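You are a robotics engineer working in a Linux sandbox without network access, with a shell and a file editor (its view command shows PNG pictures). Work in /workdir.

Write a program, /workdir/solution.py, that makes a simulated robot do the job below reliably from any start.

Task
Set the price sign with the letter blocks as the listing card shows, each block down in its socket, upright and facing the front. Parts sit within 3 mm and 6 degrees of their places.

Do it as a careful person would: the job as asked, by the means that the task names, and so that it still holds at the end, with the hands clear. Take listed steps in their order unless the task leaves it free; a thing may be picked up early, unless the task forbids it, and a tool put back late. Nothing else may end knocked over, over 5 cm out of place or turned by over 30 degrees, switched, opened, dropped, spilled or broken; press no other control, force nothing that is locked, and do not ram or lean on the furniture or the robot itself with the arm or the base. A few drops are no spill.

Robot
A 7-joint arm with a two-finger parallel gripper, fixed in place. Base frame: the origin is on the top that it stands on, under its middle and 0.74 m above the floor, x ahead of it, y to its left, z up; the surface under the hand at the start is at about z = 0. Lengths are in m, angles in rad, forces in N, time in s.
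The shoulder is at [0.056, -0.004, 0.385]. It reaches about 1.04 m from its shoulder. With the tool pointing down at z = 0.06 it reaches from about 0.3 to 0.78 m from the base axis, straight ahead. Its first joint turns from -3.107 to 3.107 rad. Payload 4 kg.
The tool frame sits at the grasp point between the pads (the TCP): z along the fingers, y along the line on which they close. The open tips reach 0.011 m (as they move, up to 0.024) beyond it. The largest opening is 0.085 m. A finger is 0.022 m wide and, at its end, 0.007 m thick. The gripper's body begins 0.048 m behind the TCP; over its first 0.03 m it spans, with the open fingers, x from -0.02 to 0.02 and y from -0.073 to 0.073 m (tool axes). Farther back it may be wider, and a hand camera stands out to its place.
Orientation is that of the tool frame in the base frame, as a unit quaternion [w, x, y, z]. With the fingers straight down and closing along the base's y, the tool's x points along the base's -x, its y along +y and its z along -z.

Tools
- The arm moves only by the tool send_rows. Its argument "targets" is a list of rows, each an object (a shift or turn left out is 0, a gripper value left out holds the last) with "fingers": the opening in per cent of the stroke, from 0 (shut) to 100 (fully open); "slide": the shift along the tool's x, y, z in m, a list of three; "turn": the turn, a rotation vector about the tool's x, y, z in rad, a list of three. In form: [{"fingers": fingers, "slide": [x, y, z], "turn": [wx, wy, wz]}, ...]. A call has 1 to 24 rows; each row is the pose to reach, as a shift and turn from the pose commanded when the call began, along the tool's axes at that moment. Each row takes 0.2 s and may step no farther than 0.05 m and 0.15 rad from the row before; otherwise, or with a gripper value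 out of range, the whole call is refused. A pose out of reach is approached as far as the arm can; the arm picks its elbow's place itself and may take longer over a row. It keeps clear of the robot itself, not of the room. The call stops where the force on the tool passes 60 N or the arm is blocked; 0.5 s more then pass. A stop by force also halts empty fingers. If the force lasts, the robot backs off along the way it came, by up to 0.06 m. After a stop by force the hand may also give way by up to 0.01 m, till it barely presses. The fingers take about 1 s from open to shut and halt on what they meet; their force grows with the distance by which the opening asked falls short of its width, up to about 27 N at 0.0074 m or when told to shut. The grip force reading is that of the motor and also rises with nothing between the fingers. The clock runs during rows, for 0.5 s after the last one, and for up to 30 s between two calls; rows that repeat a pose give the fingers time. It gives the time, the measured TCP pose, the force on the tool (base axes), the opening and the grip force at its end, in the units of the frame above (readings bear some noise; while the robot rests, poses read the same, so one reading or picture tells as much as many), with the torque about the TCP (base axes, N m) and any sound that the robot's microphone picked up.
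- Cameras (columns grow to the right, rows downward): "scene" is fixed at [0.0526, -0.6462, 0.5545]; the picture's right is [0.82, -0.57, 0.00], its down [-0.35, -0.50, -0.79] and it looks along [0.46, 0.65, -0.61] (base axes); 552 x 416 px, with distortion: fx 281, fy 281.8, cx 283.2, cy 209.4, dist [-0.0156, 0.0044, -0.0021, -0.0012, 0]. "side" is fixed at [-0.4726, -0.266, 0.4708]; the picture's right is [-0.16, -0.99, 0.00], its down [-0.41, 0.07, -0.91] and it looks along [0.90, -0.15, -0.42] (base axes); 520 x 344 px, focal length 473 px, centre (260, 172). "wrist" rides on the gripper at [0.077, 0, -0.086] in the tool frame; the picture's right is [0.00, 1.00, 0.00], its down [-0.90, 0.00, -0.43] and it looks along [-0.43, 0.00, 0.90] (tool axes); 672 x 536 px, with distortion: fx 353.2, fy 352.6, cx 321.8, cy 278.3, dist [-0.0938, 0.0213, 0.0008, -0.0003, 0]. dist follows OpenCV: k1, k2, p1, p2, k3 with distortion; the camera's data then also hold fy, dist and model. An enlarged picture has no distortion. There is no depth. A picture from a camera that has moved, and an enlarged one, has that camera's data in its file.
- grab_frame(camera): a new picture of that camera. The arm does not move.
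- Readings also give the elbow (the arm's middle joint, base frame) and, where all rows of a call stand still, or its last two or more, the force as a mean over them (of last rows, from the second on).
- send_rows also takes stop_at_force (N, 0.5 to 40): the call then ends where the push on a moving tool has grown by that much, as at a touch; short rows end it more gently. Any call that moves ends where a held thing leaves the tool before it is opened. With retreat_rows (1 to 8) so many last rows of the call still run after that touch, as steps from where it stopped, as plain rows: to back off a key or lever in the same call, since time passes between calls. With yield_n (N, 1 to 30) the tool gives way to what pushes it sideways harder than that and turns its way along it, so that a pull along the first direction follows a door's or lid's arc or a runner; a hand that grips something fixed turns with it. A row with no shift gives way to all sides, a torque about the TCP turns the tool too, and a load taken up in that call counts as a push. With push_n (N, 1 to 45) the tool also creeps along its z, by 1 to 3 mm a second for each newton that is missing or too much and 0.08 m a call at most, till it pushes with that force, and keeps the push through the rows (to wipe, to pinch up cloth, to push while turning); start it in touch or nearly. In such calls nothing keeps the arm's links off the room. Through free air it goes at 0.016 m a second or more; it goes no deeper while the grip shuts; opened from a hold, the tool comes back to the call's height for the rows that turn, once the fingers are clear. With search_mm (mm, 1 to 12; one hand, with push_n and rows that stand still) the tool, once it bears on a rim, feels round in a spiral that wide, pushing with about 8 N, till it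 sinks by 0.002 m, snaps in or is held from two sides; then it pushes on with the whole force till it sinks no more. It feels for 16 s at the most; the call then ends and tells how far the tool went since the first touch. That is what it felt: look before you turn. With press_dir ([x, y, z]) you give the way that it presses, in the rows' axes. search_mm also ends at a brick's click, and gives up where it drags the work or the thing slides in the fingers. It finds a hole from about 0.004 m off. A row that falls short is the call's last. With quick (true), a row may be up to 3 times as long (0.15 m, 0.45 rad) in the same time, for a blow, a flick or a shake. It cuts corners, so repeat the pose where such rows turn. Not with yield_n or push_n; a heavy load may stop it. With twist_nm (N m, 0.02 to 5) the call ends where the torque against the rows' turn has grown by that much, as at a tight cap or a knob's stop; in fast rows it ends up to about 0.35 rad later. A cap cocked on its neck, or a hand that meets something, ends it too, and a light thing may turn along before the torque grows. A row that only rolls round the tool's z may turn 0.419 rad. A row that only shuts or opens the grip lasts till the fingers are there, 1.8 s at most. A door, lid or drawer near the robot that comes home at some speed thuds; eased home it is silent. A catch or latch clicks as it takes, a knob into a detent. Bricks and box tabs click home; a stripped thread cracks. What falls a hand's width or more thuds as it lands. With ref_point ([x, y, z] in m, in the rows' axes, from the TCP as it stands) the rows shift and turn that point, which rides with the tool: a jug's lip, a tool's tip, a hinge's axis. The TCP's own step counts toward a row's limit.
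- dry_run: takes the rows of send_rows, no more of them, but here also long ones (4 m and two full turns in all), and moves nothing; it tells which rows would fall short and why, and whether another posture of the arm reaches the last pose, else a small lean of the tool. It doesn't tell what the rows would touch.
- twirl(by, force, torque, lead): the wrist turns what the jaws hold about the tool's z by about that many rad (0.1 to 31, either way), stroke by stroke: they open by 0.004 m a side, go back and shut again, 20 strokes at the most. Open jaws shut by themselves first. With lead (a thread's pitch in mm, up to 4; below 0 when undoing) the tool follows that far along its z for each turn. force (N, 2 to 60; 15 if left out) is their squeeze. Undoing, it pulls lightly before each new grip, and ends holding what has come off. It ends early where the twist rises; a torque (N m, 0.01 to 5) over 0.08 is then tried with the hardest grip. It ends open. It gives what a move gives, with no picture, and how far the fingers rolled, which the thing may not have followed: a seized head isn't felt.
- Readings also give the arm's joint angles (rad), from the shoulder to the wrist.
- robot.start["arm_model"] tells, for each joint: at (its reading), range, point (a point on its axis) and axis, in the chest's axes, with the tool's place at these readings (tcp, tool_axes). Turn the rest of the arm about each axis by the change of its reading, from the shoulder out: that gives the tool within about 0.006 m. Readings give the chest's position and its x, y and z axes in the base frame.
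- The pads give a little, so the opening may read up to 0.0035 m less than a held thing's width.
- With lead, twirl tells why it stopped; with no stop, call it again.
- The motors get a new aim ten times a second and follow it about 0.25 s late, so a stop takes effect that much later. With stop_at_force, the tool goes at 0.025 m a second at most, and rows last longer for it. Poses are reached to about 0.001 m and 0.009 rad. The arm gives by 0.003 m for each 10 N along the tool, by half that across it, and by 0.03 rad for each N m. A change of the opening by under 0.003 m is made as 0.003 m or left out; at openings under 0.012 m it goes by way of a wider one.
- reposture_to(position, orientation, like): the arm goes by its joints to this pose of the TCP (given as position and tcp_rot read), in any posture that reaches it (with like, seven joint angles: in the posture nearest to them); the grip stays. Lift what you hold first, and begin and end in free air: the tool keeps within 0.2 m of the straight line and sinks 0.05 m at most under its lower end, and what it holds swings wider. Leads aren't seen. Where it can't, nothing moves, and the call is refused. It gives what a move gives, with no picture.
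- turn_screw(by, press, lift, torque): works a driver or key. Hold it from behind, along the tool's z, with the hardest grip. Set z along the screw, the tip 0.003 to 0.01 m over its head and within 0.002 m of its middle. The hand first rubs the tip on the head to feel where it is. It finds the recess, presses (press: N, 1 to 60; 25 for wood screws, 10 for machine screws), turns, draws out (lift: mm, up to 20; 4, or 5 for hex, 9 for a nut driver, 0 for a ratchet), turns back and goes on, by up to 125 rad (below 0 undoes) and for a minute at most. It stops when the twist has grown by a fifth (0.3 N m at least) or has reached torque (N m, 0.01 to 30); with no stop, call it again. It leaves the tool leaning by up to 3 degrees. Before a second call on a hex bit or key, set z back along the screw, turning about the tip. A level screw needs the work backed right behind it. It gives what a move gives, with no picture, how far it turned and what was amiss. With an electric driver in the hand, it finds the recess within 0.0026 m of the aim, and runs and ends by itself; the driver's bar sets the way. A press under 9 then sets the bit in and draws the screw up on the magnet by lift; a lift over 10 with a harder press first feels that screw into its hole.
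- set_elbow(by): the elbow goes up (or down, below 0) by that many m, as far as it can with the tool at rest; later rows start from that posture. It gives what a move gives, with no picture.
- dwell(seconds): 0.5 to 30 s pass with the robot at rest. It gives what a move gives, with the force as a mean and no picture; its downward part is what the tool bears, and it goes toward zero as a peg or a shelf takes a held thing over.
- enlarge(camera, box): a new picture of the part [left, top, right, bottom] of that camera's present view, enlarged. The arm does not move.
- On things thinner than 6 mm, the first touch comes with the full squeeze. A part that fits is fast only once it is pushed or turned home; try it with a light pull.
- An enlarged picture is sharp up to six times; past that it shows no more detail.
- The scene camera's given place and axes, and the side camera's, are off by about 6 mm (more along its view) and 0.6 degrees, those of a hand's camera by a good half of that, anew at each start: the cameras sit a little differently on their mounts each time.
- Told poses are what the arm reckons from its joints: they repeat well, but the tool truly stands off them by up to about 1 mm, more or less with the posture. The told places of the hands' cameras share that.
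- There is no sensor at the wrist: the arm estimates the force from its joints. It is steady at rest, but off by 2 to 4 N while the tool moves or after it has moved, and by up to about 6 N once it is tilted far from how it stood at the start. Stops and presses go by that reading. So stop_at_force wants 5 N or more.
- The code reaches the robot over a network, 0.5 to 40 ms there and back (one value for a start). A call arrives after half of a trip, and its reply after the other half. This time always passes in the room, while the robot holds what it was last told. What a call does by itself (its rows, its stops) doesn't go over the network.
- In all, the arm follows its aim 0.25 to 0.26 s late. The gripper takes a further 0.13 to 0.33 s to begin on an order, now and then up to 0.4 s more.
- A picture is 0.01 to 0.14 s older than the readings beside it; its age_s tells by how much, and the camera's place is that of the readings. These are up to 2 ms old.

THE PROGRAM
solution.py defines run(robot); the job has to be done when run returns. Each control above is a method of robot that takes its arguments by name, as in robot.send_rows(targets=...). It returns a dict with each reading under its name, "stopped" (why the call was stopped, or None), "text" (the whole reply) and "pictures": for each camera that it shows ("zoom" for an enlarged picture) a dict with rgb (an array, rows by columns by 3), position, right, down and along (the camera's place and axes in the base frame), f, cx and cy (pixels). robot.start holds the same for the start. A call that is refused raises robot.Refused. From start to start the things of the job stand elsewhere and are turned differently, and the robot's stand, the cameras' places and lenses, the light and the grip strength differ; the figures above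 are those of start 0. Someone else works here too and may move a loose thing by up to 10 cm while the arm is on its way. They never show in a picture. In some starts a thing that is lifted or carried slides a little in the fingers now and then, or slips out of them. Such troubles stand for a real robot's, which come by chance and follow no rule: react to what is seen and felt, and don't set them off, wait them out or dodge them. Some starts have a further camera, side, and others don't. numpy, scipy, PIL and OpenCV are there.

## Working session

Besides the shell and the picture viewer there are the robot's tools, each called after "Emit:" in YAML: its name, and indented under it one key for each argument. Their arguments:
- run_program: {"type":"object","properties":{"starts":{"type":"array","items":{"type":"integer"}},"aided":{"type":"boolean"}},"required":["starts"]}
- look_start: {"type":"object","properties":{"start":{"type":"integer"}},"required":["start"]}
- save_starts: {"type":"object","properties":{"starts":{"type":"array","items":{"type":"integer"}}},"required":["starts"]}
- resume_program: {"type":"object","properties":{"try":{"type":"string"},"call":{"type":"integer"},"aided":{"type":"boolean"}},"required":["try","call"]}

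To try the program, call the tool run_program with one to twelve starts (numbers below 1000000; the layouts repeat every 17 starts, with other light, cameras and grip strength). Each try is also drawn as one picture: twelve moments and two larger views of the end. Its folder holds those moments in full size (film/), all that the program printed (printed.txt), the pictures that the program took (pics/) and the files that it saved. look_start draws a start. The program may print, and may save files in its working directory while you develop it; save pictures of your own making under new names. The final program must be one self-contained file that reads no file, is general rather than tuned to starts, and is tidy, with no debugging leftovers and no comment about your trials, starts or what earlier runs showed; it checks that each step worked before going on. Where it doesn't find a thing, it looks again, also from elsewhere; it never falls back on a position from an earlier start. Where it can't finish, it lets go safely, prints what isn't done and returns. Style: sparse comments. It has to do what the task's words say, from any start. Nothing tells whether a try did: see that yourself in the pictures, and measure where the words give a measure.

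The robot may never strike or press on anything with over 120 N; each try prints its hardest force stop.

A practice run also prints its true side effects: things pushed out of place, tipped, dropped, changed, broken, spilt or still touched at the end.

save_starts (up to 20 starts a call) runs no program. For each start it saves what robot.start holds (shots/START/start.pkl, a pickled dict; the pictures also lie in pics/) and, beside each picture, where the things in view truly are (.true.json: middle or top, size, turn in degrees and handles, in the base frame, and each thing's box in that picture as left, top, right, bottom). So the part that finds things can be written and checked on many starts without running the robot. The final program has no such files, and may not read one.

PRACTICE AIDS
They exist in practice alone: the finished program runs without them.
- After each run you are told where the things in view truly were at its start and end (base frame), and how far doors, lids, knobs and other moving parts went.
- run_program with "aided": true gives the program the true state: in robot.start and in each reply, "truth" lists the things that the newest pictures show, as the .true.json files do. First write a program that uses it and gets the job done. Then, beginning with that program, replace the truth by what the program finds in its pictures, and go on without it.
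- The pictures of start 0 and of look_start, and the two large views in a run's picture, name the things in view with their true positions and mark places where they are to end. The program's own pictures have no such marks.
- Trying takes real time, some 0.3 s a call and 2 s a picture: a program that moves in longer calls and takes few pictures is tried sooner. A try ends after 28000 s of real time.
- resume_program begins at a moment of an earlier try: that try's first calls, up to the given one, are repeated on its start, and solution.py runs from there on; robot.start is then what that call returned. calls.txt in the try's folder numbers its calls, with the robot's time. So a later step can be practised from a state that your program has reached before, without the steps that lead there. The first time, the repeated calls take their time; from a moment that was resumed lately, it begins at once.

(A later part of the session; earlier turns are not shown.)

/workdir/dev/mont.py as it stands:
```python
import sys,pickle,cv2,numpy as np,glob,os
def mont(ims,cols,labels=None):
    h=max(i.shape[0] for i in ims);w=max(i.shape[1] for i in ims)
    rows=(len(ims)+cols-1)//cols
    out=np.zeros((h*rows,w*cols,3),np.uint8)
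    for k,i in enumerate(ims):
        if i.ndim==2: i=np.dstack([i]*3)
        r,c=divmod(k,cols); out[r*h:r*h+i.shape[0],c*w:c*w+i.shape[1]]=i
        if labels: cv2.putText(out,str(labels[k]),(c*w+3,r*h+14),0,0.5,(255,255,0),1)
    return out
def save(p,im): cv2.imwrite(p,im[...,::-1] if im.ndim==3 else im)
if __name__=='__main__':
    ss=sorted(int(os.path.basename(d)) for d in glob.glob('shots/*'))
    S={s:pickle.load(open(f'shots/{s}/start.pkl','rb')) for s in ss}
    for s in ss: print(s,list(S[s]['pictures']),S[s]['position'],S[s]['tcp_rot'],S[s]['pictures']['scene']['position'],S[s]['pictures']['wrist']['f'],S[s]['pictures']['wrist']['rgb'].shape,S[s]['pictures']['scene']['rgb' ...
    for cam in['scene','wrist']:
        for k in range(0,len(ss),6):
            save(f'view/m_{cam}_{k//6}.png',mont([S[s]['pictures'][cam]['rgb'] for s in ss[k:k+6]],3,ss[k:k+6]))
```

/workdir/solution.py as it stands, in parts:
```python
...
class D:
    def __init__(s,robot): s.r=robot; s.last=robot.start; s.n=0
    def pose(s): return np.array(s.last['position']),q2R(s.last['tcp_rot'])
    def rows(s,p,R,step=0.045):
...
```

View /workdir/view/m.png

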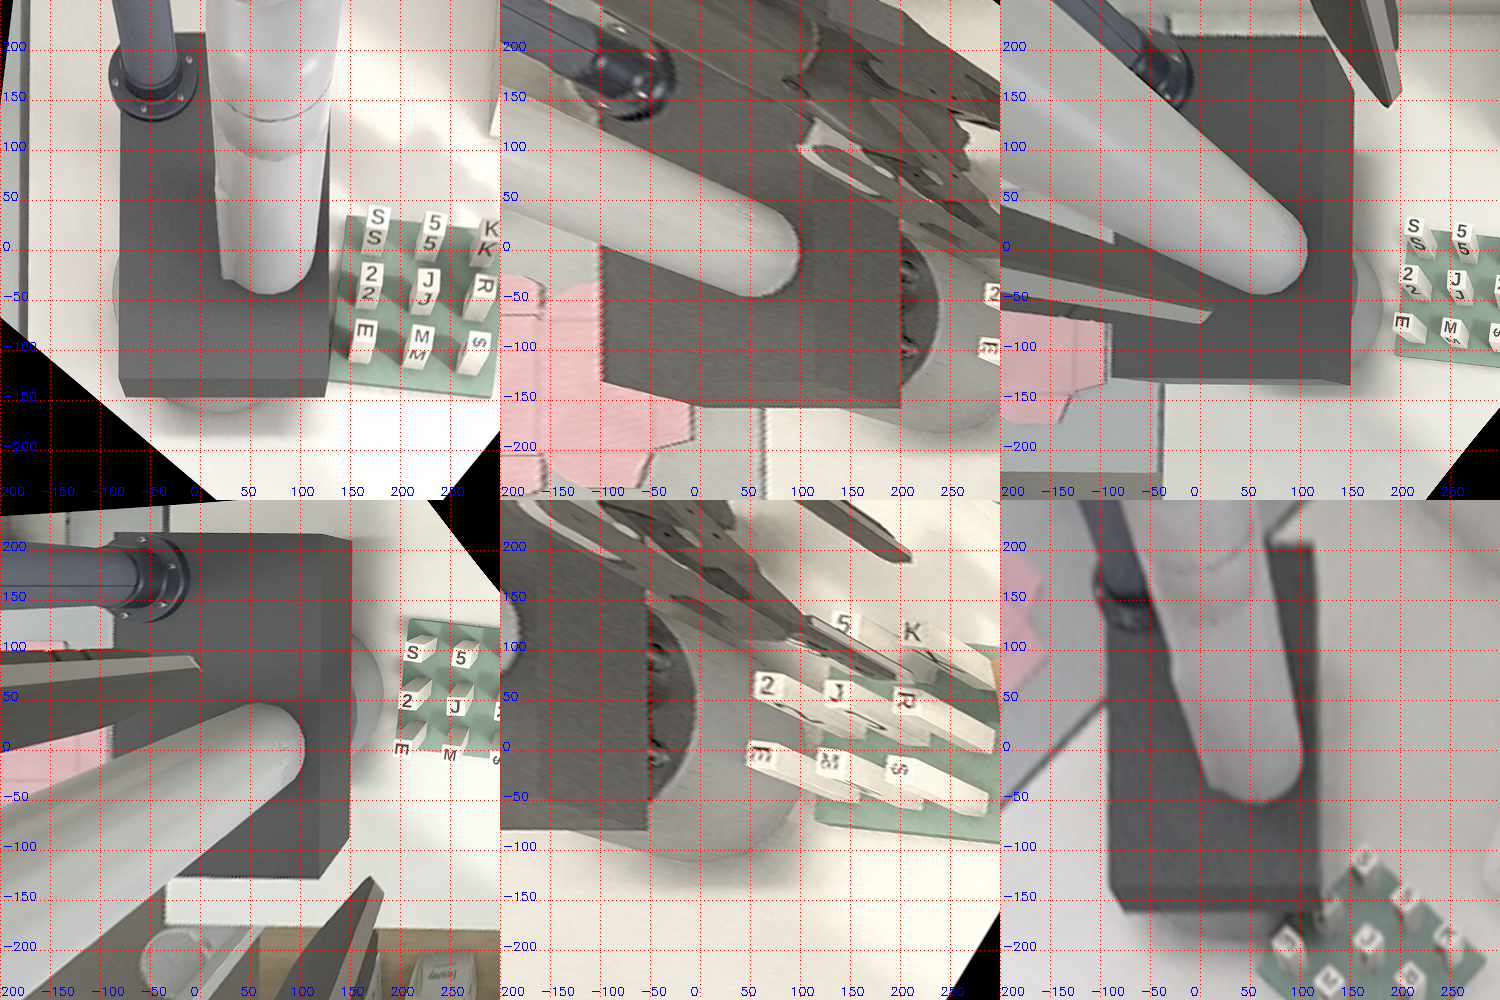

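```bash
cd /workdir; mkdir -p src
cat > src/a_geom.py <<'E'
"""Sets the price sign: reads the listing card, finds the letter blocks and seats each in its socket."""
import itertools

import cv2
import numpy as np
from scipy.optimize import linear_sum_assignment
from scipy.spatial.transform import Rotation

EX, EY, UP = np.eye(3)

# Part sizes in m. Blocks and sign have x to the right, y to the back and z up.
BLOCK = np.array([0.012, 0.012, 0.019])
BLOCK_ROUNDING = 0.001
BOARD_TOP = 0.008
SIGN = np.array([0.105, 0.068])
ROW_Y = {"back": 0.034, "front": -0.034}
ROW_TOP = {"back": 0.044, "front": 0.022}
PITCH = 0.030
RIM = 0.01265
SOCKET_DEPTH = 0.012
SOCKETS = [("back", c) for c in range(6)] + [("front", c) for c in (0, 1, 3, 4, 5)]

STROKE = 0.085
CAMERA = np.array([0.077, 0.0, -0.086])
FINGERS_DOWN = np.diag([1.0, -1.0, -1.0])


class Stuck(Exception):
    """A step could not be done."""


# ---------------------------------------------------------------- geometry

def norm(v):
    return np.linalg.norm(v, axis=-1)


def unit(v):
    return v / np.maximum(norm(v), 1e-12)[..., None]


def wrap(angle):
    return (angle + np.pi) % (2 * np.pi) - np.pi


def turn(vector):
    return cv2.Rodrigues(np.asarray(vector, float))[0]


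def turn_vector(R):
    return Rotation.from_matrix(R).as_rotvec()


def pose(p=(0, 0, 0), R=None):
    T = np.eye(4)
    T[:3, 3] = p
    if R is not None:
        T[:3, :3] = R
    return T


def inv(T):
    return pose(-T[:3, :3].T @ T[:3, 3], T[:3, :3].T)


def carry(T, points):
    return np.asarray(points) @ T[:3, :3].T + T[:3, 3]


def shifted(T, by):
    return pose(T[:3, 3] + by, T[:3, :3])


def apart(A, B):
    return norm(A[:3, 3] - B[:3, 3]), norm(turn_vector(A[:3, :3].T @ B[:3, :3]))


def heading(T):
    return np.arctan2(T[1, 0], T[0, 0])


def box(centre, half, R=None):
    """A set of boxes is an array of rows: centre, half sizes, axes."""
    return np.concatenate([centre, half, (np.eye(3) if R is None else R).ravel()])[None]


def span(x, y, z):
    ends = np.array([x, y, z], float)
    return box(ends.mean(1), np.abs(ends[:, 1] - ends[:, 0]) / 2)


def drum(x, y, radius, z, n=4):
    half = [radius, radius * np.tan(np.pi / 2 / n), abs(z[1] - z[0]) / 2]
    return joined(box([x, y, np.mean(z)], half, turn(UP * np.pi * k / n)) for k in range(n))


def joined(sets):
    return np.concatenate([np.zeros((0, 15)), *sets])


def placed(boxes, T):
    axes = T[:3, :3] @ boxes[:, 6:].reshape(-1, 3, 3)
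    return np.hstack([carry(T, boxes[:, :3]), boxes[:, 3:6], axes.reshape(-1, 9)])


def block_box(T):
    return box(T[:3, 3], BLOCK, T[:3, :3])


def clearance(a, b, most=0.02):
    """Least gap between two sets of boxes by separating axes; below 0 they overlap."""
    Ra, Rb = a[:, 6:].reshape(-1, 3, 3), b[:, 6:].reshape(-1, 3, 3)
    local = np.einsum("nmi,mik->nmk", a[:, None, :3] - b[None, :, :3], Rb)
    rough = norm(np.maximum(np.abs(local) - b[None, :, 3:6], 0)) - norm(a[:, 3:6])[:, None]
    i, j = np.nonzero(rough < most)
    if not len(i):
        return most
    A, B = Ra[i].transpose(0, 2, 1), Rb[j].transpose(0, 2, 1)
    axes = unit(np.concatenate([A, B, np.cross(A[:, :, None], B[:, None]).reshape(-1, 9, 3)], 1))
    gaps = (np.abs(axes @ (a[i, :3] - b[j, :3])[:, :, None])
            - np.abs(axes @ Ra[i]) @ a[i, 3:6, None] - np.abs(axes @ Rb[j]) @ b[j, 3:6, None])[..., 0]
    gaps[norm(axes) < 0.5] = -np.inf
    return min(most, gaps.max(1).min())


def hidden(eye, points, boxes, grow=0.0):
    """Which points lie behind or inside one of the boxes."""
    R, half = boxes[:, 6:].reshape(-1, 3, 3), boxes[:, 3:6] + grow
    origin = np.einsum("mi,mik->mk", eye - boxes[:, :3], R)
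    way = np.einsum("ni,mik->nmk", points - eye, R) + 1e-12
    t0, t1 = (-half - origin) / way, (half - origin) / way
    enter, leave = np.minimum(t0, t1).max(2), np.maximum(t0, t1).min(2)
    return ((enter < leave) & (enter > 0) & (enter < 1)).any(1)


def tip_reach(opening):
    return np.sqrt(0.0572 ** 2 - (opening / 2 - 0.0055) ** 2) - 0.0326


HAND_BODY = joined([
    span((-0.02, 0.02), (-0.03, 0.03), (-0.048, -0.07)),
    span((-0.02, 0.02), (-0.055, 0.055), (-0.062, -0.103)),
    drum(0, 0, 0.04, (-0.103, -0.33)),
    span((-0.056, -0.03), (-0.014, 0.014), (-0.084, -0.123)),
    span((0.03, 0.079), (-0.049, 0.049), (-0.139, -0.169)),
    span((0.035, 0.07), (-0.006, 0.006), (-0.103, -0.128)),
    box([0.082, 0, -0.1], [0.013, 0.015, 0.013], turn(EY * -0.445))])

STAND = joined([
    span((-0.087, 0.121), (-0.128, 0.216), (0.064, 0.101)),
    drum(0, 0, 0.115, (0, 0.064), 8),
    drum(0.06, 0, 0.05, (0.1, 0.45)),
    drum(-0.05, 0.17, 0.045, (0.1, 1.0))])


def hand_boxes(opening):
    h, tip = opening / 2, tip_reach(opening)
    low, high = np.array([0, h + 0.023, tip - 0.049]), np.array([0, 0.061, tip - 0.097])
    link = high - low
    finger = joined([
        span((-0.011, 0.011), (h, h + 0.007), (tip - 0.04, tip)),
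        span((-0.008, 0.008), (h + 0.007, h + 0.0135), (tip - 0.04, tip - 0.006)),
        span((-0.014, 0.014), (h, h + 0.018), (tip - 0.056, tip - 0.038)),
        box((low + high) / 2, [0.015, 0.007, norm(link) / 2 + 0.007],
            turn(EX * np.arctan2(link[1], -link[2]))),
        span((-0.02, 0.02), (h - 0.012, h + 0.012), (tip - 0.057, -0.07))])
    return joined([HAND_BODY, finger, placed(finger, pose(R=turn(UP * np.pi)))])


SIGN_BOXES = joined([span((-SIGN[0], SIGN[0]), (0, SIGN[1]), (0, ROW_TOP["back"])),
                     span((-SIGN[0], SIGN[0]), (-SIGN[1], 0), (0, ROW_TOP["front"]))])


def socket_mouth(socket):
    row, column = socket
    return np.array([(column - 2.5) * PITCH, ROW_Y[row], ROW_TOP[row]])


def seat(sign, socket):
    return sign @ pose(socket_mouth(socket) + UP * (BLOCK[2] - SOCKET_DEPTH))


def socket_name(socket):
    return f"{socket[0]} row, place {socket[1] + 1}"


E
cat > src/b_view.py <<'E'
# ---------------------------------------------------------------- pictures

class View:
    """A picture with its camera; `mount` is the shared correction of the hand camera's place."""

    def __init__(self, picture, mount=None, hand=None):
        self.picture = picture
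        self.told = pose(picture["position"], np.stack([picture[k] for k in ("right", "down", "along")], 1))
        self.mount = np.eye(4) if mount is None else mount
        self.hand = joined([]) if hand is None else hand
        self.size = np.array(picture["rgb"].shape[1::-1])
        self.levels = {0: np.log(picture["rgb"].astype(np.float32) + 12)}

    @property
    def camera(self):
        return self.told @ self.mount

    @property
    def eye(self):
        return self.camera[:3, 3]

    def project(self, points):
        camera, p = self.camera, self.picture
        local = (np.asarray(points) - camera[:3, 3]) @ camera[:3, :3]
        depth = np.maximum(local[..., 2], 1e-4)
        x, y = np.clip(local[..., 0] / depth, -9, 9), np.clip(local[..., 1] / depth, -9, 9)
        if p.get("dist") is not None:
            k1, k2, p1, p2, k3 = p["dist"]
            r2 = np.minimum(x * x + y * y, 3)
            k = 1 + r2 * (k1 + r2 * (k2 + r2 * k3))
            x, y = (x * k + 2 * p1 * x * y + p2 * (r2 + 2 * x * x),
                    y * k + p1 * (r2 + 2 * y * y) + 2 * p2 * x * y)
        return np.stack([p["cx"] + p["f"] * x, p["cy"] + p.get("fy", p["f"]) * y], -1)

    def pixel(self, point):
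        """The size of a pixel at that point."""
        camera = self.camera
        return max((point - camera[:3, 3]) @ camera[:3, 2], 0.02) / self.picture["f"]

    def within(self, points, margin=3):
        at = self.project(points)
        return ((at >= margin) & (at < self.size - 1 - margin)).all(-1)

    def sees(self, points, blockers):
        eye = self.eye
        return (self.within(points) & ~hidden(eye, points, self.hand, 0.0008)
                & ~hidden(eye, points, blockers, -0.0004))

    def sample(self, points, blur=0.0):
        """Log colours at a 2-D grid of points, blurred by about that many pixels."""
        level = round(blur * 2) / 2 if blur < 2 else round(blur)
        if level not in self.levels:
            self.levels[level] = cv2.GaussianBlur(self.levels[0], (0, 0), level)
        at = self.project(points).astype(np.float32)
        return cv2.remap(self.levels[level], at[..., 0], at[..., 1], cv2.INTER_LINEAR,
                         borderMode=cv2.BORDER_REPLICATE)


def grid(T, half_x, half_y, step):
    """Points on the x-y plane of T, laid out like a picture seen from its +z."""
    nx, ny = int(round(half_x / step)), int(round(half_y / step))
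    x, y = np.meshgrid(np.arange(-nx, nx + 1) * step, np.arange(ny, -ny - 1, -1) * step)
    return T[:3, 3] + x[..., None] * T[:3, 0] + y[..., None] * T[:3, 1]


def white_of(view):
    """The colour cast, from the bright half of the picture that is near to grey."""
    colours = view.levels[0][::4, ::4].reshape(-1, 3)
    light = colours.mean(1)
    tint = colours - light[:, None]
    plain = (np.ptp(tint, axis=1) < 0.35) & (light > np.median(light) - 0.1)
    return np.median(tint[plain], 0) if plain.mean() > 0.03 else np.zeros(3)


def is_wood(colours, white):
    r, g, b = np.moveaxis(colours - white, -1, 0)
    return (r - b > 0.45) & (r - g > 0.16) & (g - b > 0.16)


def is_green(colours, white):
    r, g, b = np.moveaxis(colours - white, -1, 0)
    return (g - r > 0.15) & (g - b > 0.0)


def patches(view, test, centre, half, step):
    """Areas of a colour on a level plane, largest first: area, pose and half sizes of the bounding rectangle."""
    points = grid(pose(centre), half, half, step)
    mask = test(view.sample(points, 0.5), white_of(view)) & view.within(points, 0)
    mask = cv2.morphologyEx(mask.astype(np.uint8), cv2.MORPH_OPEN, np.ones((3, 3)))
    size = int(0.012 / step) | 1
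    mask = cv2.morphologyEx(mask, cv2.MORPH_CLOSE, np.ones((size, size)))
    found = []
    for outline in cv2.findContours(mask, cv2.RETR_EXTERNAL, cv2.CHAIN_APPROX_SIMPLE)[0]:
        x, y = outline[:, 0].T
        (cx, cy), (w, h), angle = cv2.minAreaRect((points[y, x, :2] * 1000).astype(np.float32))
        if w < h:
            w, h, angle = h, w, angle + 90
        found.append((cv2.contourArea(outline) * step ** 2,
                      pose([cx / 1000, cy / 1000, 0], turn(UP * np.radians(angle))), np.array([w, h]) / 2000))
    return sorted(found, key=lambda f: -f[0])


# ---------------------------------------------------------------- fitting models to edges

def along(starts, ends, count):
    t = np.linspace(0.14, 0.86, count)[None, :, None]
    points = starts[:, None] * (1 - t) + ends[:, None] * t
    return points.reshape(-1, 3), np.repeat(unit(ends - starts), count, 0)


def outline(centre, half_x, half_y):
    corners = centre + np.array([[-1, -1, 0], [1, -1, 0], [1, 1, 0], [-1, 1, 0]]) * [half_x, half_y, 0]
    return corners, np.roll(corners, -1, 0)


def sign_edges(empty):
    """The edge model of the sign: points, directions, and 1 where the left side is the darker one."""
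    parts = [(*along(*outline(socket_mouth(s), RIM, RIM), 5), 1) for s in empty]
    for row, sides in (("back", [1, 2, 3]), ("front", [0, 1, 3])):
        starts, ends = outline(np.array([0, ROW_Y[row], ROW_TOP[row]]), SIGN[0] - 0.0002, SIGN[1] / 2 - 0.0002)
        parts += [(*along(starts[[k]], ends[[k]], 12 if k % 2 else 30), 0) for k in sides]
    points, ways = np.concatenate([p[0] for p in parts]), np.concatenate([p[1] for p in parts])
    dark = np.concatenate([np.full(len(p[0]), p[2]) for p in parts])

    def edges(T, eye):
        shown = ~hidden(carry(inv(T), eye), points, SIGN_BOXES, -0.0006)
        return carry(T, points[shown]), ways[shown] @ T[:3, :3].T, dark[shown]
    return edges


def block_edges(T, eye):
    local = carry(inv(T), eye)
    facing = (np.abs(local) - BLOCK) / norm(local) > 0.045
    starts, ends = [], []
    for k in range(3):
        i, j = (k + 1) % 3, (k + 2) % 3
        for si, sj in itertools.product((-1, 1), repeat=2):
            shown = int(facing[i] and si * local[i] > 0) + int(facing[j] and sj * local[j] > 0)
            if not shown:
                continue
            out, axis = np.zeros(3), np.eye(3)[k]
            out[[i, j]] = si, sj
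            middle = out * (BLOCK - BLOCK_ROUNDING)
            normal = unit(out if shown == 2 else np.cross(middle - local, axis))
            middle = middle + normal * np.sign(normal @ out) * BLOCK_ROUNDING
            starts.append(middle - axis * BLOCK[k])
            ends.append(middle + axis * BLOCK[k])
    points, ways = along(np.reshape(starts, (-1, 3)), np.reshape(ends, (-1, 3)), 7)
    return carry(T, points), ways @ T[:3, :3].T, np.zeros(len(points))


def match_edges(view, model, T, reach, blockers):
    """For each visible model point: the point, its normal, the offset of the picture's edge and its contrast."""
    points, ways, dark = model(T, view.eye)
    shown = view.sees(points, blockers)
    points, ways, dark = points[shown], ways[shown], dark[shown]
    normals = unit(np.cross(ways, points - view.eye))
    if not len(points):
        return points, normals, np.zeros(0), np.zeros(0)
    pixel = view.pixel(points.mean(0))
    step = max(reach / 14, pixel / 2)
    count = max(int(round(reach / step)), 3) + 2
    steps = np.arange(-count, count + 1) * step
    lines = points[:, None] + normals[:, None] * steps[:, None]
    profile = sum(view.sample(lines + ways[:, None] * t, max(0.8 * step / pixel, 0.5))
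                  for t in (-0.0012, -0.0004, 0.0004, 0.0012)) / 4
    jump = profile[:, 3:] + profile[:, 2:-1] - profile[:, 1:-2] - profile[:, :-3]
    contrast = np.where(dark[:, None] > 0, -jump.mean(2), np.sqrt((jump ** 2).mean(2))) / 2
    at = (steps[1:-2] + steps[2:-1]) / 2
    left, mid, right = contrast[:, :-2], contrast[:, 1:-1], contrast[:, 2:]
    peaks = np.where((mid >= left) & (mid > right), np.maximum(mid, 0), 0)
    best = (np.sqrt(np.minimum(peaks, 0.4)) * np.exp(-(at[1:-1] / (reach + pixel)) ** 2)).argmax(1)
    left, mid, right, peak = (v[np.arange(len(best)), best] for v in (left, mid, right, peaks))
    fine = np.clip(0.5 * (left - right) / np.minimum(left - 2 * mid + right, -1e-6), -0.5, 0.5)
    return points, normals, at[1:-1][best] + fine * step, peak


def robust_solve(J, offsets, contrast, scale, prior, expected):
    weight = np.clip(contrast / 0.06, 0, 1) ** 2 / scale ** 2 / 4
    step = np.zeros(J.shape[1])
    for width in (4, 2, 1, 1):
        w = weight / (1 + ((offsets - J @ step) / (width * scale)) ** 2) ** 2
        step = np.linalg.solve(J.T @ (J * w[:, None]) + np.diag(prior ** -2.0),
                               J.T @ (w * offsets) + expected * prior ** -2.0)
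    return step


def nudged(T, step):
    return pose(T[:3, 3] + step[:3], turn(step[3:]) @ T[:3, :3])


LEVEL = np.array([0.02, 0.02, 1e-6, 1e-6, 1e-6, 0.5])
FREE = np.array([0.02, 0.02, 0.02, 0.5, 0.5, 0.5])


def fit(views, model, T, reaches, blockers, freedom=LEVEL, axes=np.eye(3)):
    """Moves a model onto the pictures' edges. `freedom` is how far it may shift along and turn about `axes`.

    Gives the pose, the share of its visible edges that were found, and their number."""
    moved = np.zeros(6)
    for reach in reaches:
        points, normals, offsets, contrast = (
            np.concatenate(v) for v in zip(*(match_edges(view, model, T, reach, blockers) for view in views)))
        if len(points) < 10:
            return T, 0.0, len(points)
        J = np.hstack([normals @ axes, np.cross(points - T[:3, 3], normals) @ axes])
        step = robust_solve(J, offsets, contrast, max(reach / 4, 0.0002), freedom, -moved)
        moved += step
        T = nudged(T, np.concatenate([axes @ step[:3], axes @ step[3:]]))
    tolerance = max(0.0005, 0.8 * max(view.pixel(T[:3, 3]) for view in views))
    return T, np.mean((np.abs(offsets - J @ step) < tolerance) & (contrast > 0.02)), len(points)


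def calibrate(views, model, sign, mount, blockers):
    """Solves for the sign's pose and, in place, for the hand camera's mount."""
    prior = np.concatenate([LEVEL, [0.01] * 3, [0.01] * 3])
    for reach in (0.008, 0.005, 0.003, 0.0015, 0.001, 0.001):
        rows, offsets, contrast = [], [], []
        for view in views:
            points, normals, offset, strength = match_edges(view, model, sign, reach, blockers)
            axes = view.camera[:3, :3]
            rows.append(np.hstack([normals, np.cross(points - sign[:3, 3], normals),
                                   -normals @ axes, -np.cross(points - view.eye, normals) @ axes]))
            offsets.append(offset)
            contrast.append(strength)
        expected = np.concatenate([np.zeros(6), -mount[:3, 3], -turn_vector(mount[:3, :3])])
        step = robust_solve(np.concatenate(rows), np.concatenate(offsets), np.concatenate(contrast),
                            max(reach / 3, 0.0005), prior, expected)
        sign = nudged(sign, step[:6])
        mount[:] = mount @ pose(step[6:9], turn(step[9:]))
    return sign


E
cat > src/c_arm.py <<'E'
# ---------------------------------------------------------------- the arm

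def tool_turn(yaw, tilt):
    return turn(tilt) @ turn(UP * yaw) @ FINGERS_DOWN


def yaw_and_tilt(R):
    axis = np.cross(-UP, R[:, 2])
    tilt = unit(axis) * np.arctan2(norm(axis), -R[2, 2])
    return heading(turn(-tilt) @ R), tilt


def percent(opening):
    return float(np.clip(100 * opening / STROKE, 0, 100))


class Arm:
    def __init__(self, robot):
        self.robot = robot
        self.state = robot.start
        self.aim = self.tool
        model = robot.start["arm_model"]
        joints = np.array(model["point"]) + robot.start["chest position"]
        self.shoulder = np.array([joints[0, 0], joints[0, 1], joints[1, 2]])
        self.wrist_back = norm(np.array(model["tcp"]) - model["point"][5])
        upper, fore = norm(joints[3] - joints[1]), norm(joints[5] - joints[3])
        self.nearest = np.sqrt(upper ** 2 + fore ** 2 + 2 * upper * fore * np.cos(model["range"][3][1]))
        self.farthest = upper + fore

    @property
    def tool(self):
        w, x, y, z = self.state["tcp_rot"]
        return pose(self.state["position"], Rotation.from_quat([x, y, z, w]).as_matrix())

    @property
    def opening(self):
        return float(np.clip(self.state["opening"], 0, STROKE))

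    def bearing(self, point):
        return np.arctan2(*(point - self.shoulder)[1::-1])

    def roll(self, T):
        """The hand's turn from the middle of its last joint, where the camera is on the far side."""
        return wrap(yaw_and_tilt(T[:3, :3])[0] - self.bearing(T[:3, 3] - T[:3, 2] * self.wrist_back))

    def slack(self, T):
        """How far the wrist is from the inner or outer end of its reach."""
        distance = norm(T[:3, 3] - T[:3, 2] * self.wrist_back - self.shoulder)
        return min(distance - self.nearest, self.farthest - distance)

    def reaches(self, T):
        return self.slack(T) > 0.012 and abs(self.roll(T)) < 2.5

    def line(self, A, B, stride=0.04, ease=True):
        """Poses from A to B that never roll the hand through the end of its last joint."""
        (yaw_a, tilt_a), (yaw_b, tilt_b) = yaw_and_tilt(A[:3, :3]), yaw_and_tilt(B[:3, :3])
        swing = wrap(yaw_b - yaw_a)
        if abs(swing) > 1:
            rolled = self.roll(B) - self.roll(A)
            swing = rolled + wrap(swing - rolled)
        length = max(norm(B[:3, 3] - A[:3, 3]) / stride, (abs(swing) + norm(tilt_b - tilt_a)) / 0.135)
        count = max(1, int(np.ceil(length)))
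        steps = np.ones(count)
        if ease and length > 1:
            steps = np.concatenate([[0.5], np.ones(max(count - 1, 1)), [0.5]])
        return [pose(A[:3, 3] + (B[:3, 3] - A[:3, 3]) * t,
                     tool_turn(yaw_a + swing * t, tilt_a + (tilt_b - tilt_a) * t))
                for t in np.cumsum(steps) / steps.sum()]

    def rows(self, poses):
        steps = [inv(self.aim) @ T for T in poses]
        return [{"slide": S[:3, 3].tolist(), "turn": turn_vector(S[:3, :3]).tolist()} for S in steps]

    def follow(self, poses, opening=None, **options):
        """Runs through the poses; gives why the arm stopped, or None."""
        for first in range(0, len(poses), 20):
            part = poses[first:first + 20]
            rows = self.rows(part)
            if opening is not None:
                rows = [dict(row, fingers=percent(opening)) for row in rows]
            self.state = self.robot.send_rows(targets=rows, **options)
            self.aim = part[-1]
            distance, angle = apart(self.tool, self.aim)
            if self.state["stopped"] or distance > 0.008 or angle > 0.06:
                self.aim = self.tool
                return self.state["stopped"] or "fell short"
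        return None

    def move(self, T, stride=0.04, **options):
        return self.follow(self.line(self.aim, T, stride) + [T], **options)

    def grip(self, opening):
        self.follow([self.aim], opening)


E
cat > dev/mk.sh <<'E'
#!/bin/bash
cd /workdir; cat src/*.py "$@" > solution.py; python3 -m py_compile solution.py && wc -l solution.py
E
chmod +x dev/mk.sh
cat > dev/exp1.py <<'E'
import pickle
LOG=open('log.txt','w')
def log(*a): print(*a,file=LOG,flush=True)
def mm(v): return np.round(np.asarray(v)*1000,2).tolist()
def run(robot):
    arm=Arm(robot); mount=np.eye(4)
    T={t['name']:pose(t['centre'],turn(UP*np.radians(t['yaw']))) for t in robot.start['truth']}
    sign=shifted(T['price sign base'],-UP*0.022)
    arm.state=robot.reposture_to(position=[0.45,-0.05,0.25],orientation=[0,1,0,0],like=[0,0.5,0,1.8,0,0.9,0]); arm.aim=arm.tool
    def hand(): return placed(hand_boxes(arm.opening),arm.tool)
    def shot(): return View(robot.grab_frame(camera='wrist')['pictures']['wrist'],mount,hand())
    pic0=robot.start['pictures']['wrist']; v0=View(pic0); 
    cam_in_tool=inv(pose(robot.start['position'],Rotation.from_quat(np.roll(robot.start['tcp_rot'],-1)).as_matrix()))@v0.told
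    def zoom(points,name=None):
        v=View(pic0,mount); v.told=arm.tool@cam_in_tool
        at=v.project(points); lo=np.maximum(at.min(0)-12,0); hi=np.minimum(at.max(0)+12,v.size)
        z=View(robot.enlarge(camera='wrist',box=[int(lo[0]),int(lo[1]),int(hi[0]),int(hi[1])])['pictures']['zoom'],mount,hand())
        if name: pickle.dump((z,arm.tool) if False else (z.picture,mount,arm.tool,arm.opening),open(name+'.pkl','wb'))
        return z
    def corners(T,h): return carry(T,np.array(list(itertools.product((-1,1),repeat=3)))*h)
    def lookpose(P,yaw,lean,dist):
        R=turn(UP*yaw)@turn(EY*lean)@FINGERS_DOWN
        return pose(P-R@unit(np.array([-0.15,0,0.99]))*dist-R@CAMERA,R)
    views=[]
    for yaw,lean in [(1.57,-0.1),(0,0),(-1.57,-0.1)]:
        arm.move(lookpose(sign[:3,3]+UP*0.03,yaw,lean,0.24)); views.append(zoom(corners(shifted(sign,UP*.022),[.11,.07,.022])))
    model=sign_edges(SOCKETS); none=joined([])
    sign=calibrate(views,model,sign,mount,none)
    log('mount',mm(mount[:3,3]),mm(turn_vector(mount[:3,:3])),'sign',mm(sign[:3,3]),np.degrees(heading(sign)))
    arm.move(lookpose(carry(sign,[0,0.28,0.13]),heading(sign)-1.57,-0.9,0.5)); shot()
    zoom(corners(sign@pose([0,0.3,0.13]),[0.24,0.08,0.13]),'card')
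    arm.move(pose([0.5,0,0.16],FINGERS_DOWN))
    for d in [0,0,0.3,0.3,0.3,0.3,-0.3,-0.3,-0.3,-0.3,1,1,-1,-1,0]:
        arm.follow([shifted(arm.aim,EX*d/1000)]); log('step',d,mm(arm.aim[:3,3]),'err',mm(arm.tool[:3,3]-arm.aim[:3,3]),mm(turn_vector(arm.tool[:3,:3]@arm.aim[:3,:3].T)))
    for name,sock,offs in [('letter a block',('back',1),[0,0.5,1,1.5,2]),('digit eight block',('front',5),[0,-0.7,-1.2,2.5])]:
        B=T[name]; G=pose([0,0,BLOCK[2]-0.018+tip_reach(0.024)],FINGERS_DOWN)
        arm.move(shifted(B@G,UP*0.09),opening=0.04); arm.move(shifted(B@G,UP*0.05))
        z=zoom(corners(B,BLOCK+0.004),'pre'+name[-7]); B2,q,n=fit([z],block_edges,B,[0.004,0.002,0.001,0.001],none); log('block',mm(B2[:3,3]),np.degrees(heading(B2)),q,n)
        B3,q,n=fit([z],block_edges,B2,[0.001,0.001],none,FREE); log('  free',mm(B3[:3,3]-B2[:3,3]),mm(turn_vector(B3[:3,:3]@B2[:3,:3].T)),q,n)
        log(arm.move(B2@G,stop_at_force=8),mm(arm.tool[:3,3]-arm.aim[:3,3]),arm.state['clock']); arm.grip(0); log('grip',arm.state['opening'],arm.state['grip_force'],arm.state['wrist_force'],arm.state['clock'])
        held=inv(arm.tool)@B2
        arm.move(shifted(arm.aim,UP*0.09)); log(arm.state['opening'],arm.state['grip_force'])
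        arm.move(shifted(seat(sign,sock)@inv(held),UP*0.06)); shot()
        for o in offs:
            arm.move(shifted(seat(sign,sock)@inv(held),UP*(SOCKET_DEPTH+0.004)))
            z=zoom(corners(arm.tool@held,BLOCK+[0.03,0.03,0.005]),'in%s%s'%(name[-7],o))
            H,q,n=fit([z],block_edges,arm.tool@held,[0.003,0.0015,0.001,0.001],none,FREE)
            d=inv(arm.tool)@H
            log('held d',mm(d[:3,3]-held[:3,3]),mm(turn_vector(d[:3,:3]@held[:3,:3].T)),q,n)
            S,q,n=fit([z],sign_edges(SOCKETS),sign,[0.002,0.001,0.001],block_box(H)); log('sign d',mm(S[:3,3]-sign[:3,3]),mm(heading(S)-heading(sign)),q,n)
            goal=shifted(seat(S,sock)@inv(held),S[:3,0]*o/1000)
            for k in range(3):
                e=shifted(goal,UP*(SOCKET_DEPTH+0.002))[:3,3]-arm.tool[:3,3]
                arm.follow([shifted(arm.aim,e)]*2)
            log(' off',o,'left',mm(goal[:3,3]-arm.tool[:3,3]),arm.state['wrist_force'])
            why=arm.move(shifted(arm.aim,-UP*(SOCKET_DEPTH+0.008)),stride=0.003,stop_at_force=6)
            log(' ->',why,mm(arm.tool[:3,3]-goal[:3,3]),arm.state['wrist_force'],arm.state['wrist_torque'],arm.state['opening'],arm.state['clock'])
            if (arm.tool[2,3]-goal[2,3])>0.006:
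                why=arm.follow([arm.aim]*3,push_n=10,search_mm=3); log(' search',why,mm(arm.tool[:3,3]-goal[:3,3]),arm.state['wrist_force'],arm.state['clock'],[l for l in arm.state['text'].split('\n') if l.split(':')[0] not in robot.start]); arm.aim=arm.tool
            if o!=offs[-1]: arm.move(shifted(arm.aim,UP*0.018),stride=0.01)
        arm.grip(0.034); arm.move(shifted(arm.aim,UP*0.05)); z=zoom(corners(seat(sign,sock),BLOCK+0.01),'post'+name[-7])
        H,q,n=fit([z],block_edges,seat(sign,sock),[0.003,0.0015,0.001,0.001],placed(SIGN_BOXES,sign),FREE); log('seated',mm(H[:3,3]-seat(sign,sock)[:3,3]),q,n)
        arm.move(shifted(arm.aim,UP*0.04))
E
dev/mk.sh dev/exp1.py
```

```text
577 solution.py
```

Emit:
run_program:
  starts: [1]
  aided: true

```text
start 1: the program ran to its end; ended at 148 s after 116 calls; force stops 0; side effects: none; picture: runs/006_start1/film.png
truly, at the start (base frame, m): price sign base middle [0.484, -0.001, 0.022], turned 12.0 degrees; letter j block middle [0.235, 0.011, 0.027], turned -2.0 degrees; letter a block middle [0.653, 0.023, 0.027], turned -2.0 degrees; letter c block middle [0.715, 0.085, 0.027], turned -90.0 degrees; letter k block middle [0.303, 0.066, 0.027], turned -5.0 degrees; letter e block middle [0.167, -0.044, 0.027], turned -96.0 degrees; letter t block middle [0.715, -0.039, 0.027], turned 0.0 degrees; letter x block middle [0.777, 0.023, 0.027], turned -1.0 degrees; letter s block middle [0.18, 0.079, 0.027], turned -8.0 degrees; dollar sign block middle [0.29, -0.057, 0.027], turned -97.0 degrees; digit one block middle [0.777, 0.085, 0.027], turned -91.0 degrees; digit eight block middle [0.653, -0.039, 0.027], turned -2.0 degrees; letter d block middle [0.653, 0.085, 0.027], turned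 88.0 degrees; digit three block middle [0.715, 0.023, 0.027], turned 92.0 degrees; second block board middle [0.715, 0.023, 0.004], turned 0.0 degrees; letter l block middle [0.777, -0.039, 0.027], turned -4.0 degrees
truly, at the end (base frame, m): price sign base middle [0.483, -0.001, 0.022], turned 11.0 degrees; letter j block middle [0.235, 0.011, 0.027], turned -2.0 degrees; letter a block middle [0.432, 0.023, 0.051], turned 11.0 degrees; letter c block middle [0.715, 0.085, 0.027], turned -90.0 degrees; letter k block middle [0.303, 0.066, 0.027], turned -5.0 degrees; letter e block middle [0.167, -0.044, 0.027], turned -96.0 degrees; letter t block middle [0.715, -0.039, 0.027], turned 0.0 degrees; letter x block middle [0.777, 0.023, 0.027], turned -1.0 degrees; letter s block middle [0.18, 0.079, 0.027], turned -8.0 degrees; dollar sign block middle [0.29, -0.057, 0.027], turned -97.0 degrees; digit one block middle [0.777, 0.085, 0.027], turned -91.0 degrees; digit eight block middle [0.563, -0.02, 0.029], turned 11.0 degrees; letter d block middle [0.653, 0.085, 0.027], turned 88.0 degrees; digit three block middle [0.715, 0.023, 0.027], turned 92.0 degrees; second block board middle [0.715, 0.023, 0.004], turned 0.0 degrees; letter l block middle [0.777, -0.039, 0.027], turned -4.0 degrees
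```

```bash
cd /workdir; cat runs/006*/log.txt
```

```text
mount [5.27, 0.71, -3.35] [-2.56, -0.42, 1.09] sign [484.88, -1.88, 0.0] 11.205696847357034
step 0 [500.0, 0.0, 160.0] err [-0.1, 0.2, 1.1] [-2.0, 0.0, 0.0]
step 0 [500.0, 0.0, 160.0] err [-0.1, 0.2, 1.0] [-2.0, 0.0, 0.0]
step 0.3 [500.3, 0.0, 160.0] err [-0.4, 0.2, 1.0] [-2.0, 0.0, 0.0]
step 0.3 [500.6, 0.0, 160.0] err [0.9, 0.0, 0.5] [-2.0, 0.0, 0.0]
step 0.3 [500.9, 0.0, 160.0] err [0.2, 0.0, 0.1] [-2.0, 0.0, 0.0]
step 0.3 [501.2, 0.0, 160.0] err [-0.1, 0.0, 0.2] [-2.0, 0.0, 0.0]
step -0.3 [500.9, 0.0, 160.0] err [0.2, 0.0, 0.2] [-2.0, 0.0, 0.0]
step -0.3 [500.6, 0.0, 160.0] err [0.5, 0.0, 0.2] [-2.0, 0.0, 0.0]
step -0.3 [500.3, 0.0, 160.0] err [0.8, 0.0, 0.2] [-2.0, 0.0, 0.0]
step -0.3 [500.0, 0.0, 160.0] err [1.1, 0.0, 0.2] [-2.0, 0.0, 0.0]
step 1 [501.0, 0.0, 160.0] err [0.1, 0.0, 0.2] [-2.0, 0.0, 0.0]
step 1 [502.0, 0.0, 160.0] err [0.6, 0.4, -0.1] [-2.0, 0.0, 0.0]
step -1 [501.0, 0.0, 160.0] err [0.3, 0.2, 0.4] [-2.0, 0.0, 0.0]
step -1 [500.0, 0.0, 160.0] err [0.0, 0.2, 0.2] [-2.0, 0.0, 0.0]
step 0 [500.0, 0.0, 160.0] err [0.1, 0.2, 0.3] [-2.0, 0.0, 0.0]
block [653.34, 22.47, 27.0] -2.359073906518697 1.0 49
  free [0.25, -0.05, 0.52] [-1.8, 7.2, 2.97] 1.0 49
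None [-0.14, -0.17, -0.53] 43.5
grip 0.0241 34.0 [0.5, -0.1, 1.0] 45.0
0.0241 34.1
held d [-1.17, -0.27, 3.67] [1.34, 36.13, 10.87] 1.0 29
sign d [-0.76, -0.03, 0.0] 0.22 0.9770114942528736 87
 off 0 left [0.04, -0.47, -13.6] [-0.3, -0.9, 0.2]
 -> stopped in row 7: the force on the tool changed by as much as was asked; the commanded pose now lies on the row's line, as far along as the tool got [0.26, 0.27, 2.5] [-1.6, -1.5, 1.6] [0.18, -0.2, 0.01] 0.0241 54.9
held d [-0.97, -0.34, 4.04] [2.56, 35.23, 7.83] 1.0 29
sign d [-0.61, 0.22, -0.0] 0.12 0.9885057471264368 87
 off 0.5 left [0.08, 0.08, -14.1] [-2.4, -0.8, 2.0]
 -> stopped in row 3: the force on the tool changed by as much as was asked; the commanded pose now lies on the row's line, as far along as the tool got [0.12, 0.12, 13.8] [-2.3, -0.9, 3.3] [0.2, -0.28, -0.02] 0.0241 61.1
 search stopped in row 3: it sank and bears again, or is held from two sides; the commanded pose is now the measured one [-0.18, 0.42, 2.3] [-1.7, -2.1, 2.1] 64.5 ['mean force: [-3.21, -1.85, 7.81]', "joints allow a turn about the tool's z of: [4.363, -4.014]", 'the tool went since the first touch: [-0.0001, 0.0003, -0.0113]', 'hardest press of base, trunk or arm so far: 78 N', 'stops so far: 1', 'stopped in row 3: it sank and bears again, or is held from two sides; the commanded pose is now the measured one']
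held d [-0.79, 0.14, 3.78] [8.74, 34.34, 11.72] 1.0 29
sign d [-0.21, 0.18, 0.0] -1.46 0.9767441860465116 86
 off 1 left [0.01, -0.18, -14.0] [0.4, -0.7, 2.2]
 -> stopped in row 3: the force on the tool changed by as much as was asked; the commanded pose now lies on the row's line, as far along as the tool got [-0.21, 0.18, 13.9] [0.4, -0.9, 2.7] [0.2, 0.1, -0.14] 0.0241 70.8
 search stopped in row 3: it sank and bears again, or is held from two sides; the commanded pose is now the measured one [-0.81, -0.72, 2.3] [-1.3, -0.7, 0.6] 74.0 ['mean force: [-1.3, -1.39, 7.55]', "joints allow a turn about the tool's z of: [4.363, -4.014]", 'the tool went since the first touch: [-0.0004, -0.0005, -0.0115]', 'hardest press of base, trunk or arm so far: 78 N', 'stops so far: 1', 'stopped in row 3: it sank and bears again, or is held from two sides; the commanded pose is now the measured one']
held d [-0.87, -0.16, 4.26] [7.4, 35.31, 13.55] 1.0 29
sign d [0.1, 0.4, -0.0] -2.87 0.9777777777777777 90
 off 1.5 left [-0.56, -0.39, -14.4] [0.5, 1.0, 3.5]
 -> stopped in row 3: the force on the tool changed by as much as was asked; the commanded pose now lies on the row's line, as far along as the tool got [-0.44, -0.31, 14.2] [0.0, 0.5, 1.5] [-0.02, -0.11, -0.04] 0.0241 80.3
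 search stopped in row 3: it sank and bears again, or is held from two sides; the commanded pose is now the measured one [-1.24, -0.91, 2.5] [-1.1, -0.4, 1.6] 83.6 ['mean force: [-2.1, 0.08, 6.47]', "joints allow a turn about the tool's z of: [4.363, -4.014]", 'the tool went since the first touch: [-0.0006, -0.0003, -0.0117]', 'hardest press of base, trunk or arm so far: 78 N', 'stops so far: 1', 'stopped in row 3: it sank and bears again, or is held from two sides; the commanded pose is now the measured one']
held d [-0.98, -0.36, 4.15] [0.9, 33.88, 10.15] 1.0 29
sign d [0.18, 0.44, -0.0] -4.44 0.9878048780487805 82
 off 2 left [0.15, 0.02, -14.3] [-1.4, -0.2, 4.7]
 -> stopped in row 3: the force on the tool changed by as much as was asked; the commanded pose now lies on the row's line, as far along as the tool got [-0.35, -0.02, 14.4] [-1.1, 0.2, 3.5] [-0.03, -0.16, -0.19] 0.0241 89.9
 search stopped in row 3: it sank and bears again, or is held from two sides; the commanded pose is now the measured one [-3.75, -0.82, 2.1] [1.8, 0.1, 1.6] 95.8 ['mean force: [-0.58, 0.17, 8.72]', "joints allow a turn about the tool's z of: [4.363, -4.189]", 'the tool went since the first touch: [-0.0036, -0.0009, -0.0121]', 'hardest press of base, trunk or arm so far: 78 N', 'stops so far: 1', 'stopped in row 3: it sank and bears again, or is held from two sides; the commanded pose is now the measured one']
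seated [-0.96, 0.31, 0.36] 1.0 38
block [653.61, -39.54, 27.0] -2.4280298220193464 1.0 49
  free [0.16, -0.05, 0.32] [-2.38, 8.43, 3.22] 1.0 49
None [-0.41, 0.14, -0.73] 106.0
grip 0.0241 33.4 [-0.2, -0.5, 1.7] 107.3
0.0241 33.9
held d [-1.1, -0.74, 1.18] [7.33, 32.93, 15.53] 1.0 27
sign d [0.19, 1.64, -0.0] -5.47 0.9148936170212766 47
 off 0 left [0.1, -0.02, -13.4] [-0.9, -1.0, 2.8]
 -> stopped in row 8: the force on the tool changed by as much as was asked; the commanded pose now lies on the row's line, as far along as the tool got [0.2, -0.48, -0.1] [-2.0, -1.6, 3.1] [0.31, -0.29, -0.16] 0.0241 116.7
held d [-1.23, -0.28, 1.03] [7.53, 34.53, 16.06] 1.0 27
sign d [0.28, 1.51, -0.0] -3.18 0.9565217391304348 46
 off -0.7 left [-0.15, -0.5, -14.6] [-1.6, -0.8, 2.4]
 -> stopped in row 8: the force on the tool changed by as much as was asked; the commanded pose now lies on the row's line, as far along as the tool got [0.25, -0.4, -0.2] [0.5, -0.6, 2.7] [0.16, 0.11, -0.18] 0.0241 124.0
held d [-1.21, -0.84, 0.88] [-13.86, 33.65, 6.8] 0.9444444444444444 36
sign d [-0.04, 1.53, 0.0] -2.72 0.9565217391304348 46
 off -1.2 left [-0.35, 0.16, -14.2] [-0.2, 0.3, 0.7]
 -> stopped in row 8: the force on the tool changed by as much as was asked; the commanded pose now lies on the row's line, as far along as the tool got [0.55, -0.16, -0.2] [2.6, 0.3, 1.3] [0.19, 0.18, -0.1] 0.0241 131.3
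held d [0.16, -0.04, -1.1] [6.08, -17.66, 19.22] 1.0 31
sign d [-0.7, 1.39, 0.0] -5.19 1.0 45
 off 2.5 left [-0.43, -0.17, -13.8] [-1.4, -0.2, 0.9]
 -> stopped in row 4: the force on the tool changed by as much as was asked; the commanded pose now lies on the row's line, as far along as the tool got [0.63, 0.27, 12.0] [-0.7, 0.0, 1.6] [0.0, -0.08, -0.12] 0.0241 137.8
 search stopped in row 3: it sank and bears again, or is held from two sides; the commanded pose is now the measured one [-2.97, -1.73, -0.4] [-1.3, -0.6, 2.1] 143.5 ['mean force: [-1.49, 0.1, 7.57]', "joints allow a turn about the tool's z of: [4.189, -3.665]", 'the tool went since the first touch: [-0.0037, -0.0017, -0.012]', 'hardest press of base, trunk or arm so far: 78 N', 'stops so far: 1', 'stopped in row 3: it sank and bears again, or is held from two sides; the commanded pose is now the measured one']
seated [-1.66, 0.12, 0.44] 1.0 38
```

```bash
cd /workdir; R=runs/006_start1; head -16 $R/calls.txt | cut -c1-200; ls $R/film $R/pics | tr '\n' ' '; cat $R/printed.txt | head; python3 - <<'E'
import sys; sys.path.insert(0,'dev'); sys.path.insert(0,'.')
from mont import *
R='runs/006_start1/'
ims=[cv2.imread(f)[...,::-1] for f in sorted(glob.glob(R+'pics/*wrist.png'))[1:3]]
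for n in ['card','ina0','int0','posta']:
    ims.append(pickle.load(open(R+n+'.pkl','rb'))[0]['rgb'])
save('view/m.png',mont(ims,3))
E
```

```text
1 8.7 s reposture_to
2 12.2 s send_rows
3 12.3 s enlarge
4 15.8 s send_rows
5 15.9 s enlarge
6 19.4 s send_rows
7 19.5 s enlarge
8 22.5 s send_rows
9 22.6 s grab_frame
10 22.6 s enlarge
11 26.6 s send_rows
12 27.3 s send_rows
13 28.1 s send_rows
14 28.8 s send_rows
15 29.5 s send_rows
16 30.3 s send_rows
runs/006_start1/film: 00_0s.png 01_16s.png 02_28s.png 03_39s.png 04_50s.png 05_64s.png 06_84s.png 07_96s.png 08_107s.png 09_120s.png 10_134s.png 11_148s.png  runs/006_start1/pics: 000_scene.json 000_scene.png 000_side.json 000_side.png 000_wrist.json 000_wrist.png 004_zoom.json 004_zoom.png 007_zoom.json 007_zoom.png 009_zoom.json 009_zoom.png 012_wrist.json 012_wrist.png 013_zoom.json 013_zoom.png 035_zoom.json 035_zoom.png 041_wrist.json 041_wrist.png 044_zoom.json 044_zoom.png 052_zoom.json 052_zoom.png 061_zoom.json 061_zoom.png 071_zoom.json 071_zoom.png 080_zoom.json 080_zoom.png 090_zoom.json 090_zoom.png 095_zoom.json 095_zoom.png 101_wrist.json 101_wrist.png 103_zoom.json 103_zoom.png 111_zoom.json 111_zoom.png 120_zoom.json 120_zoom.png 128_zoom.json 128_zoom.png 137_zoom.json 137_zoom.png 
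```

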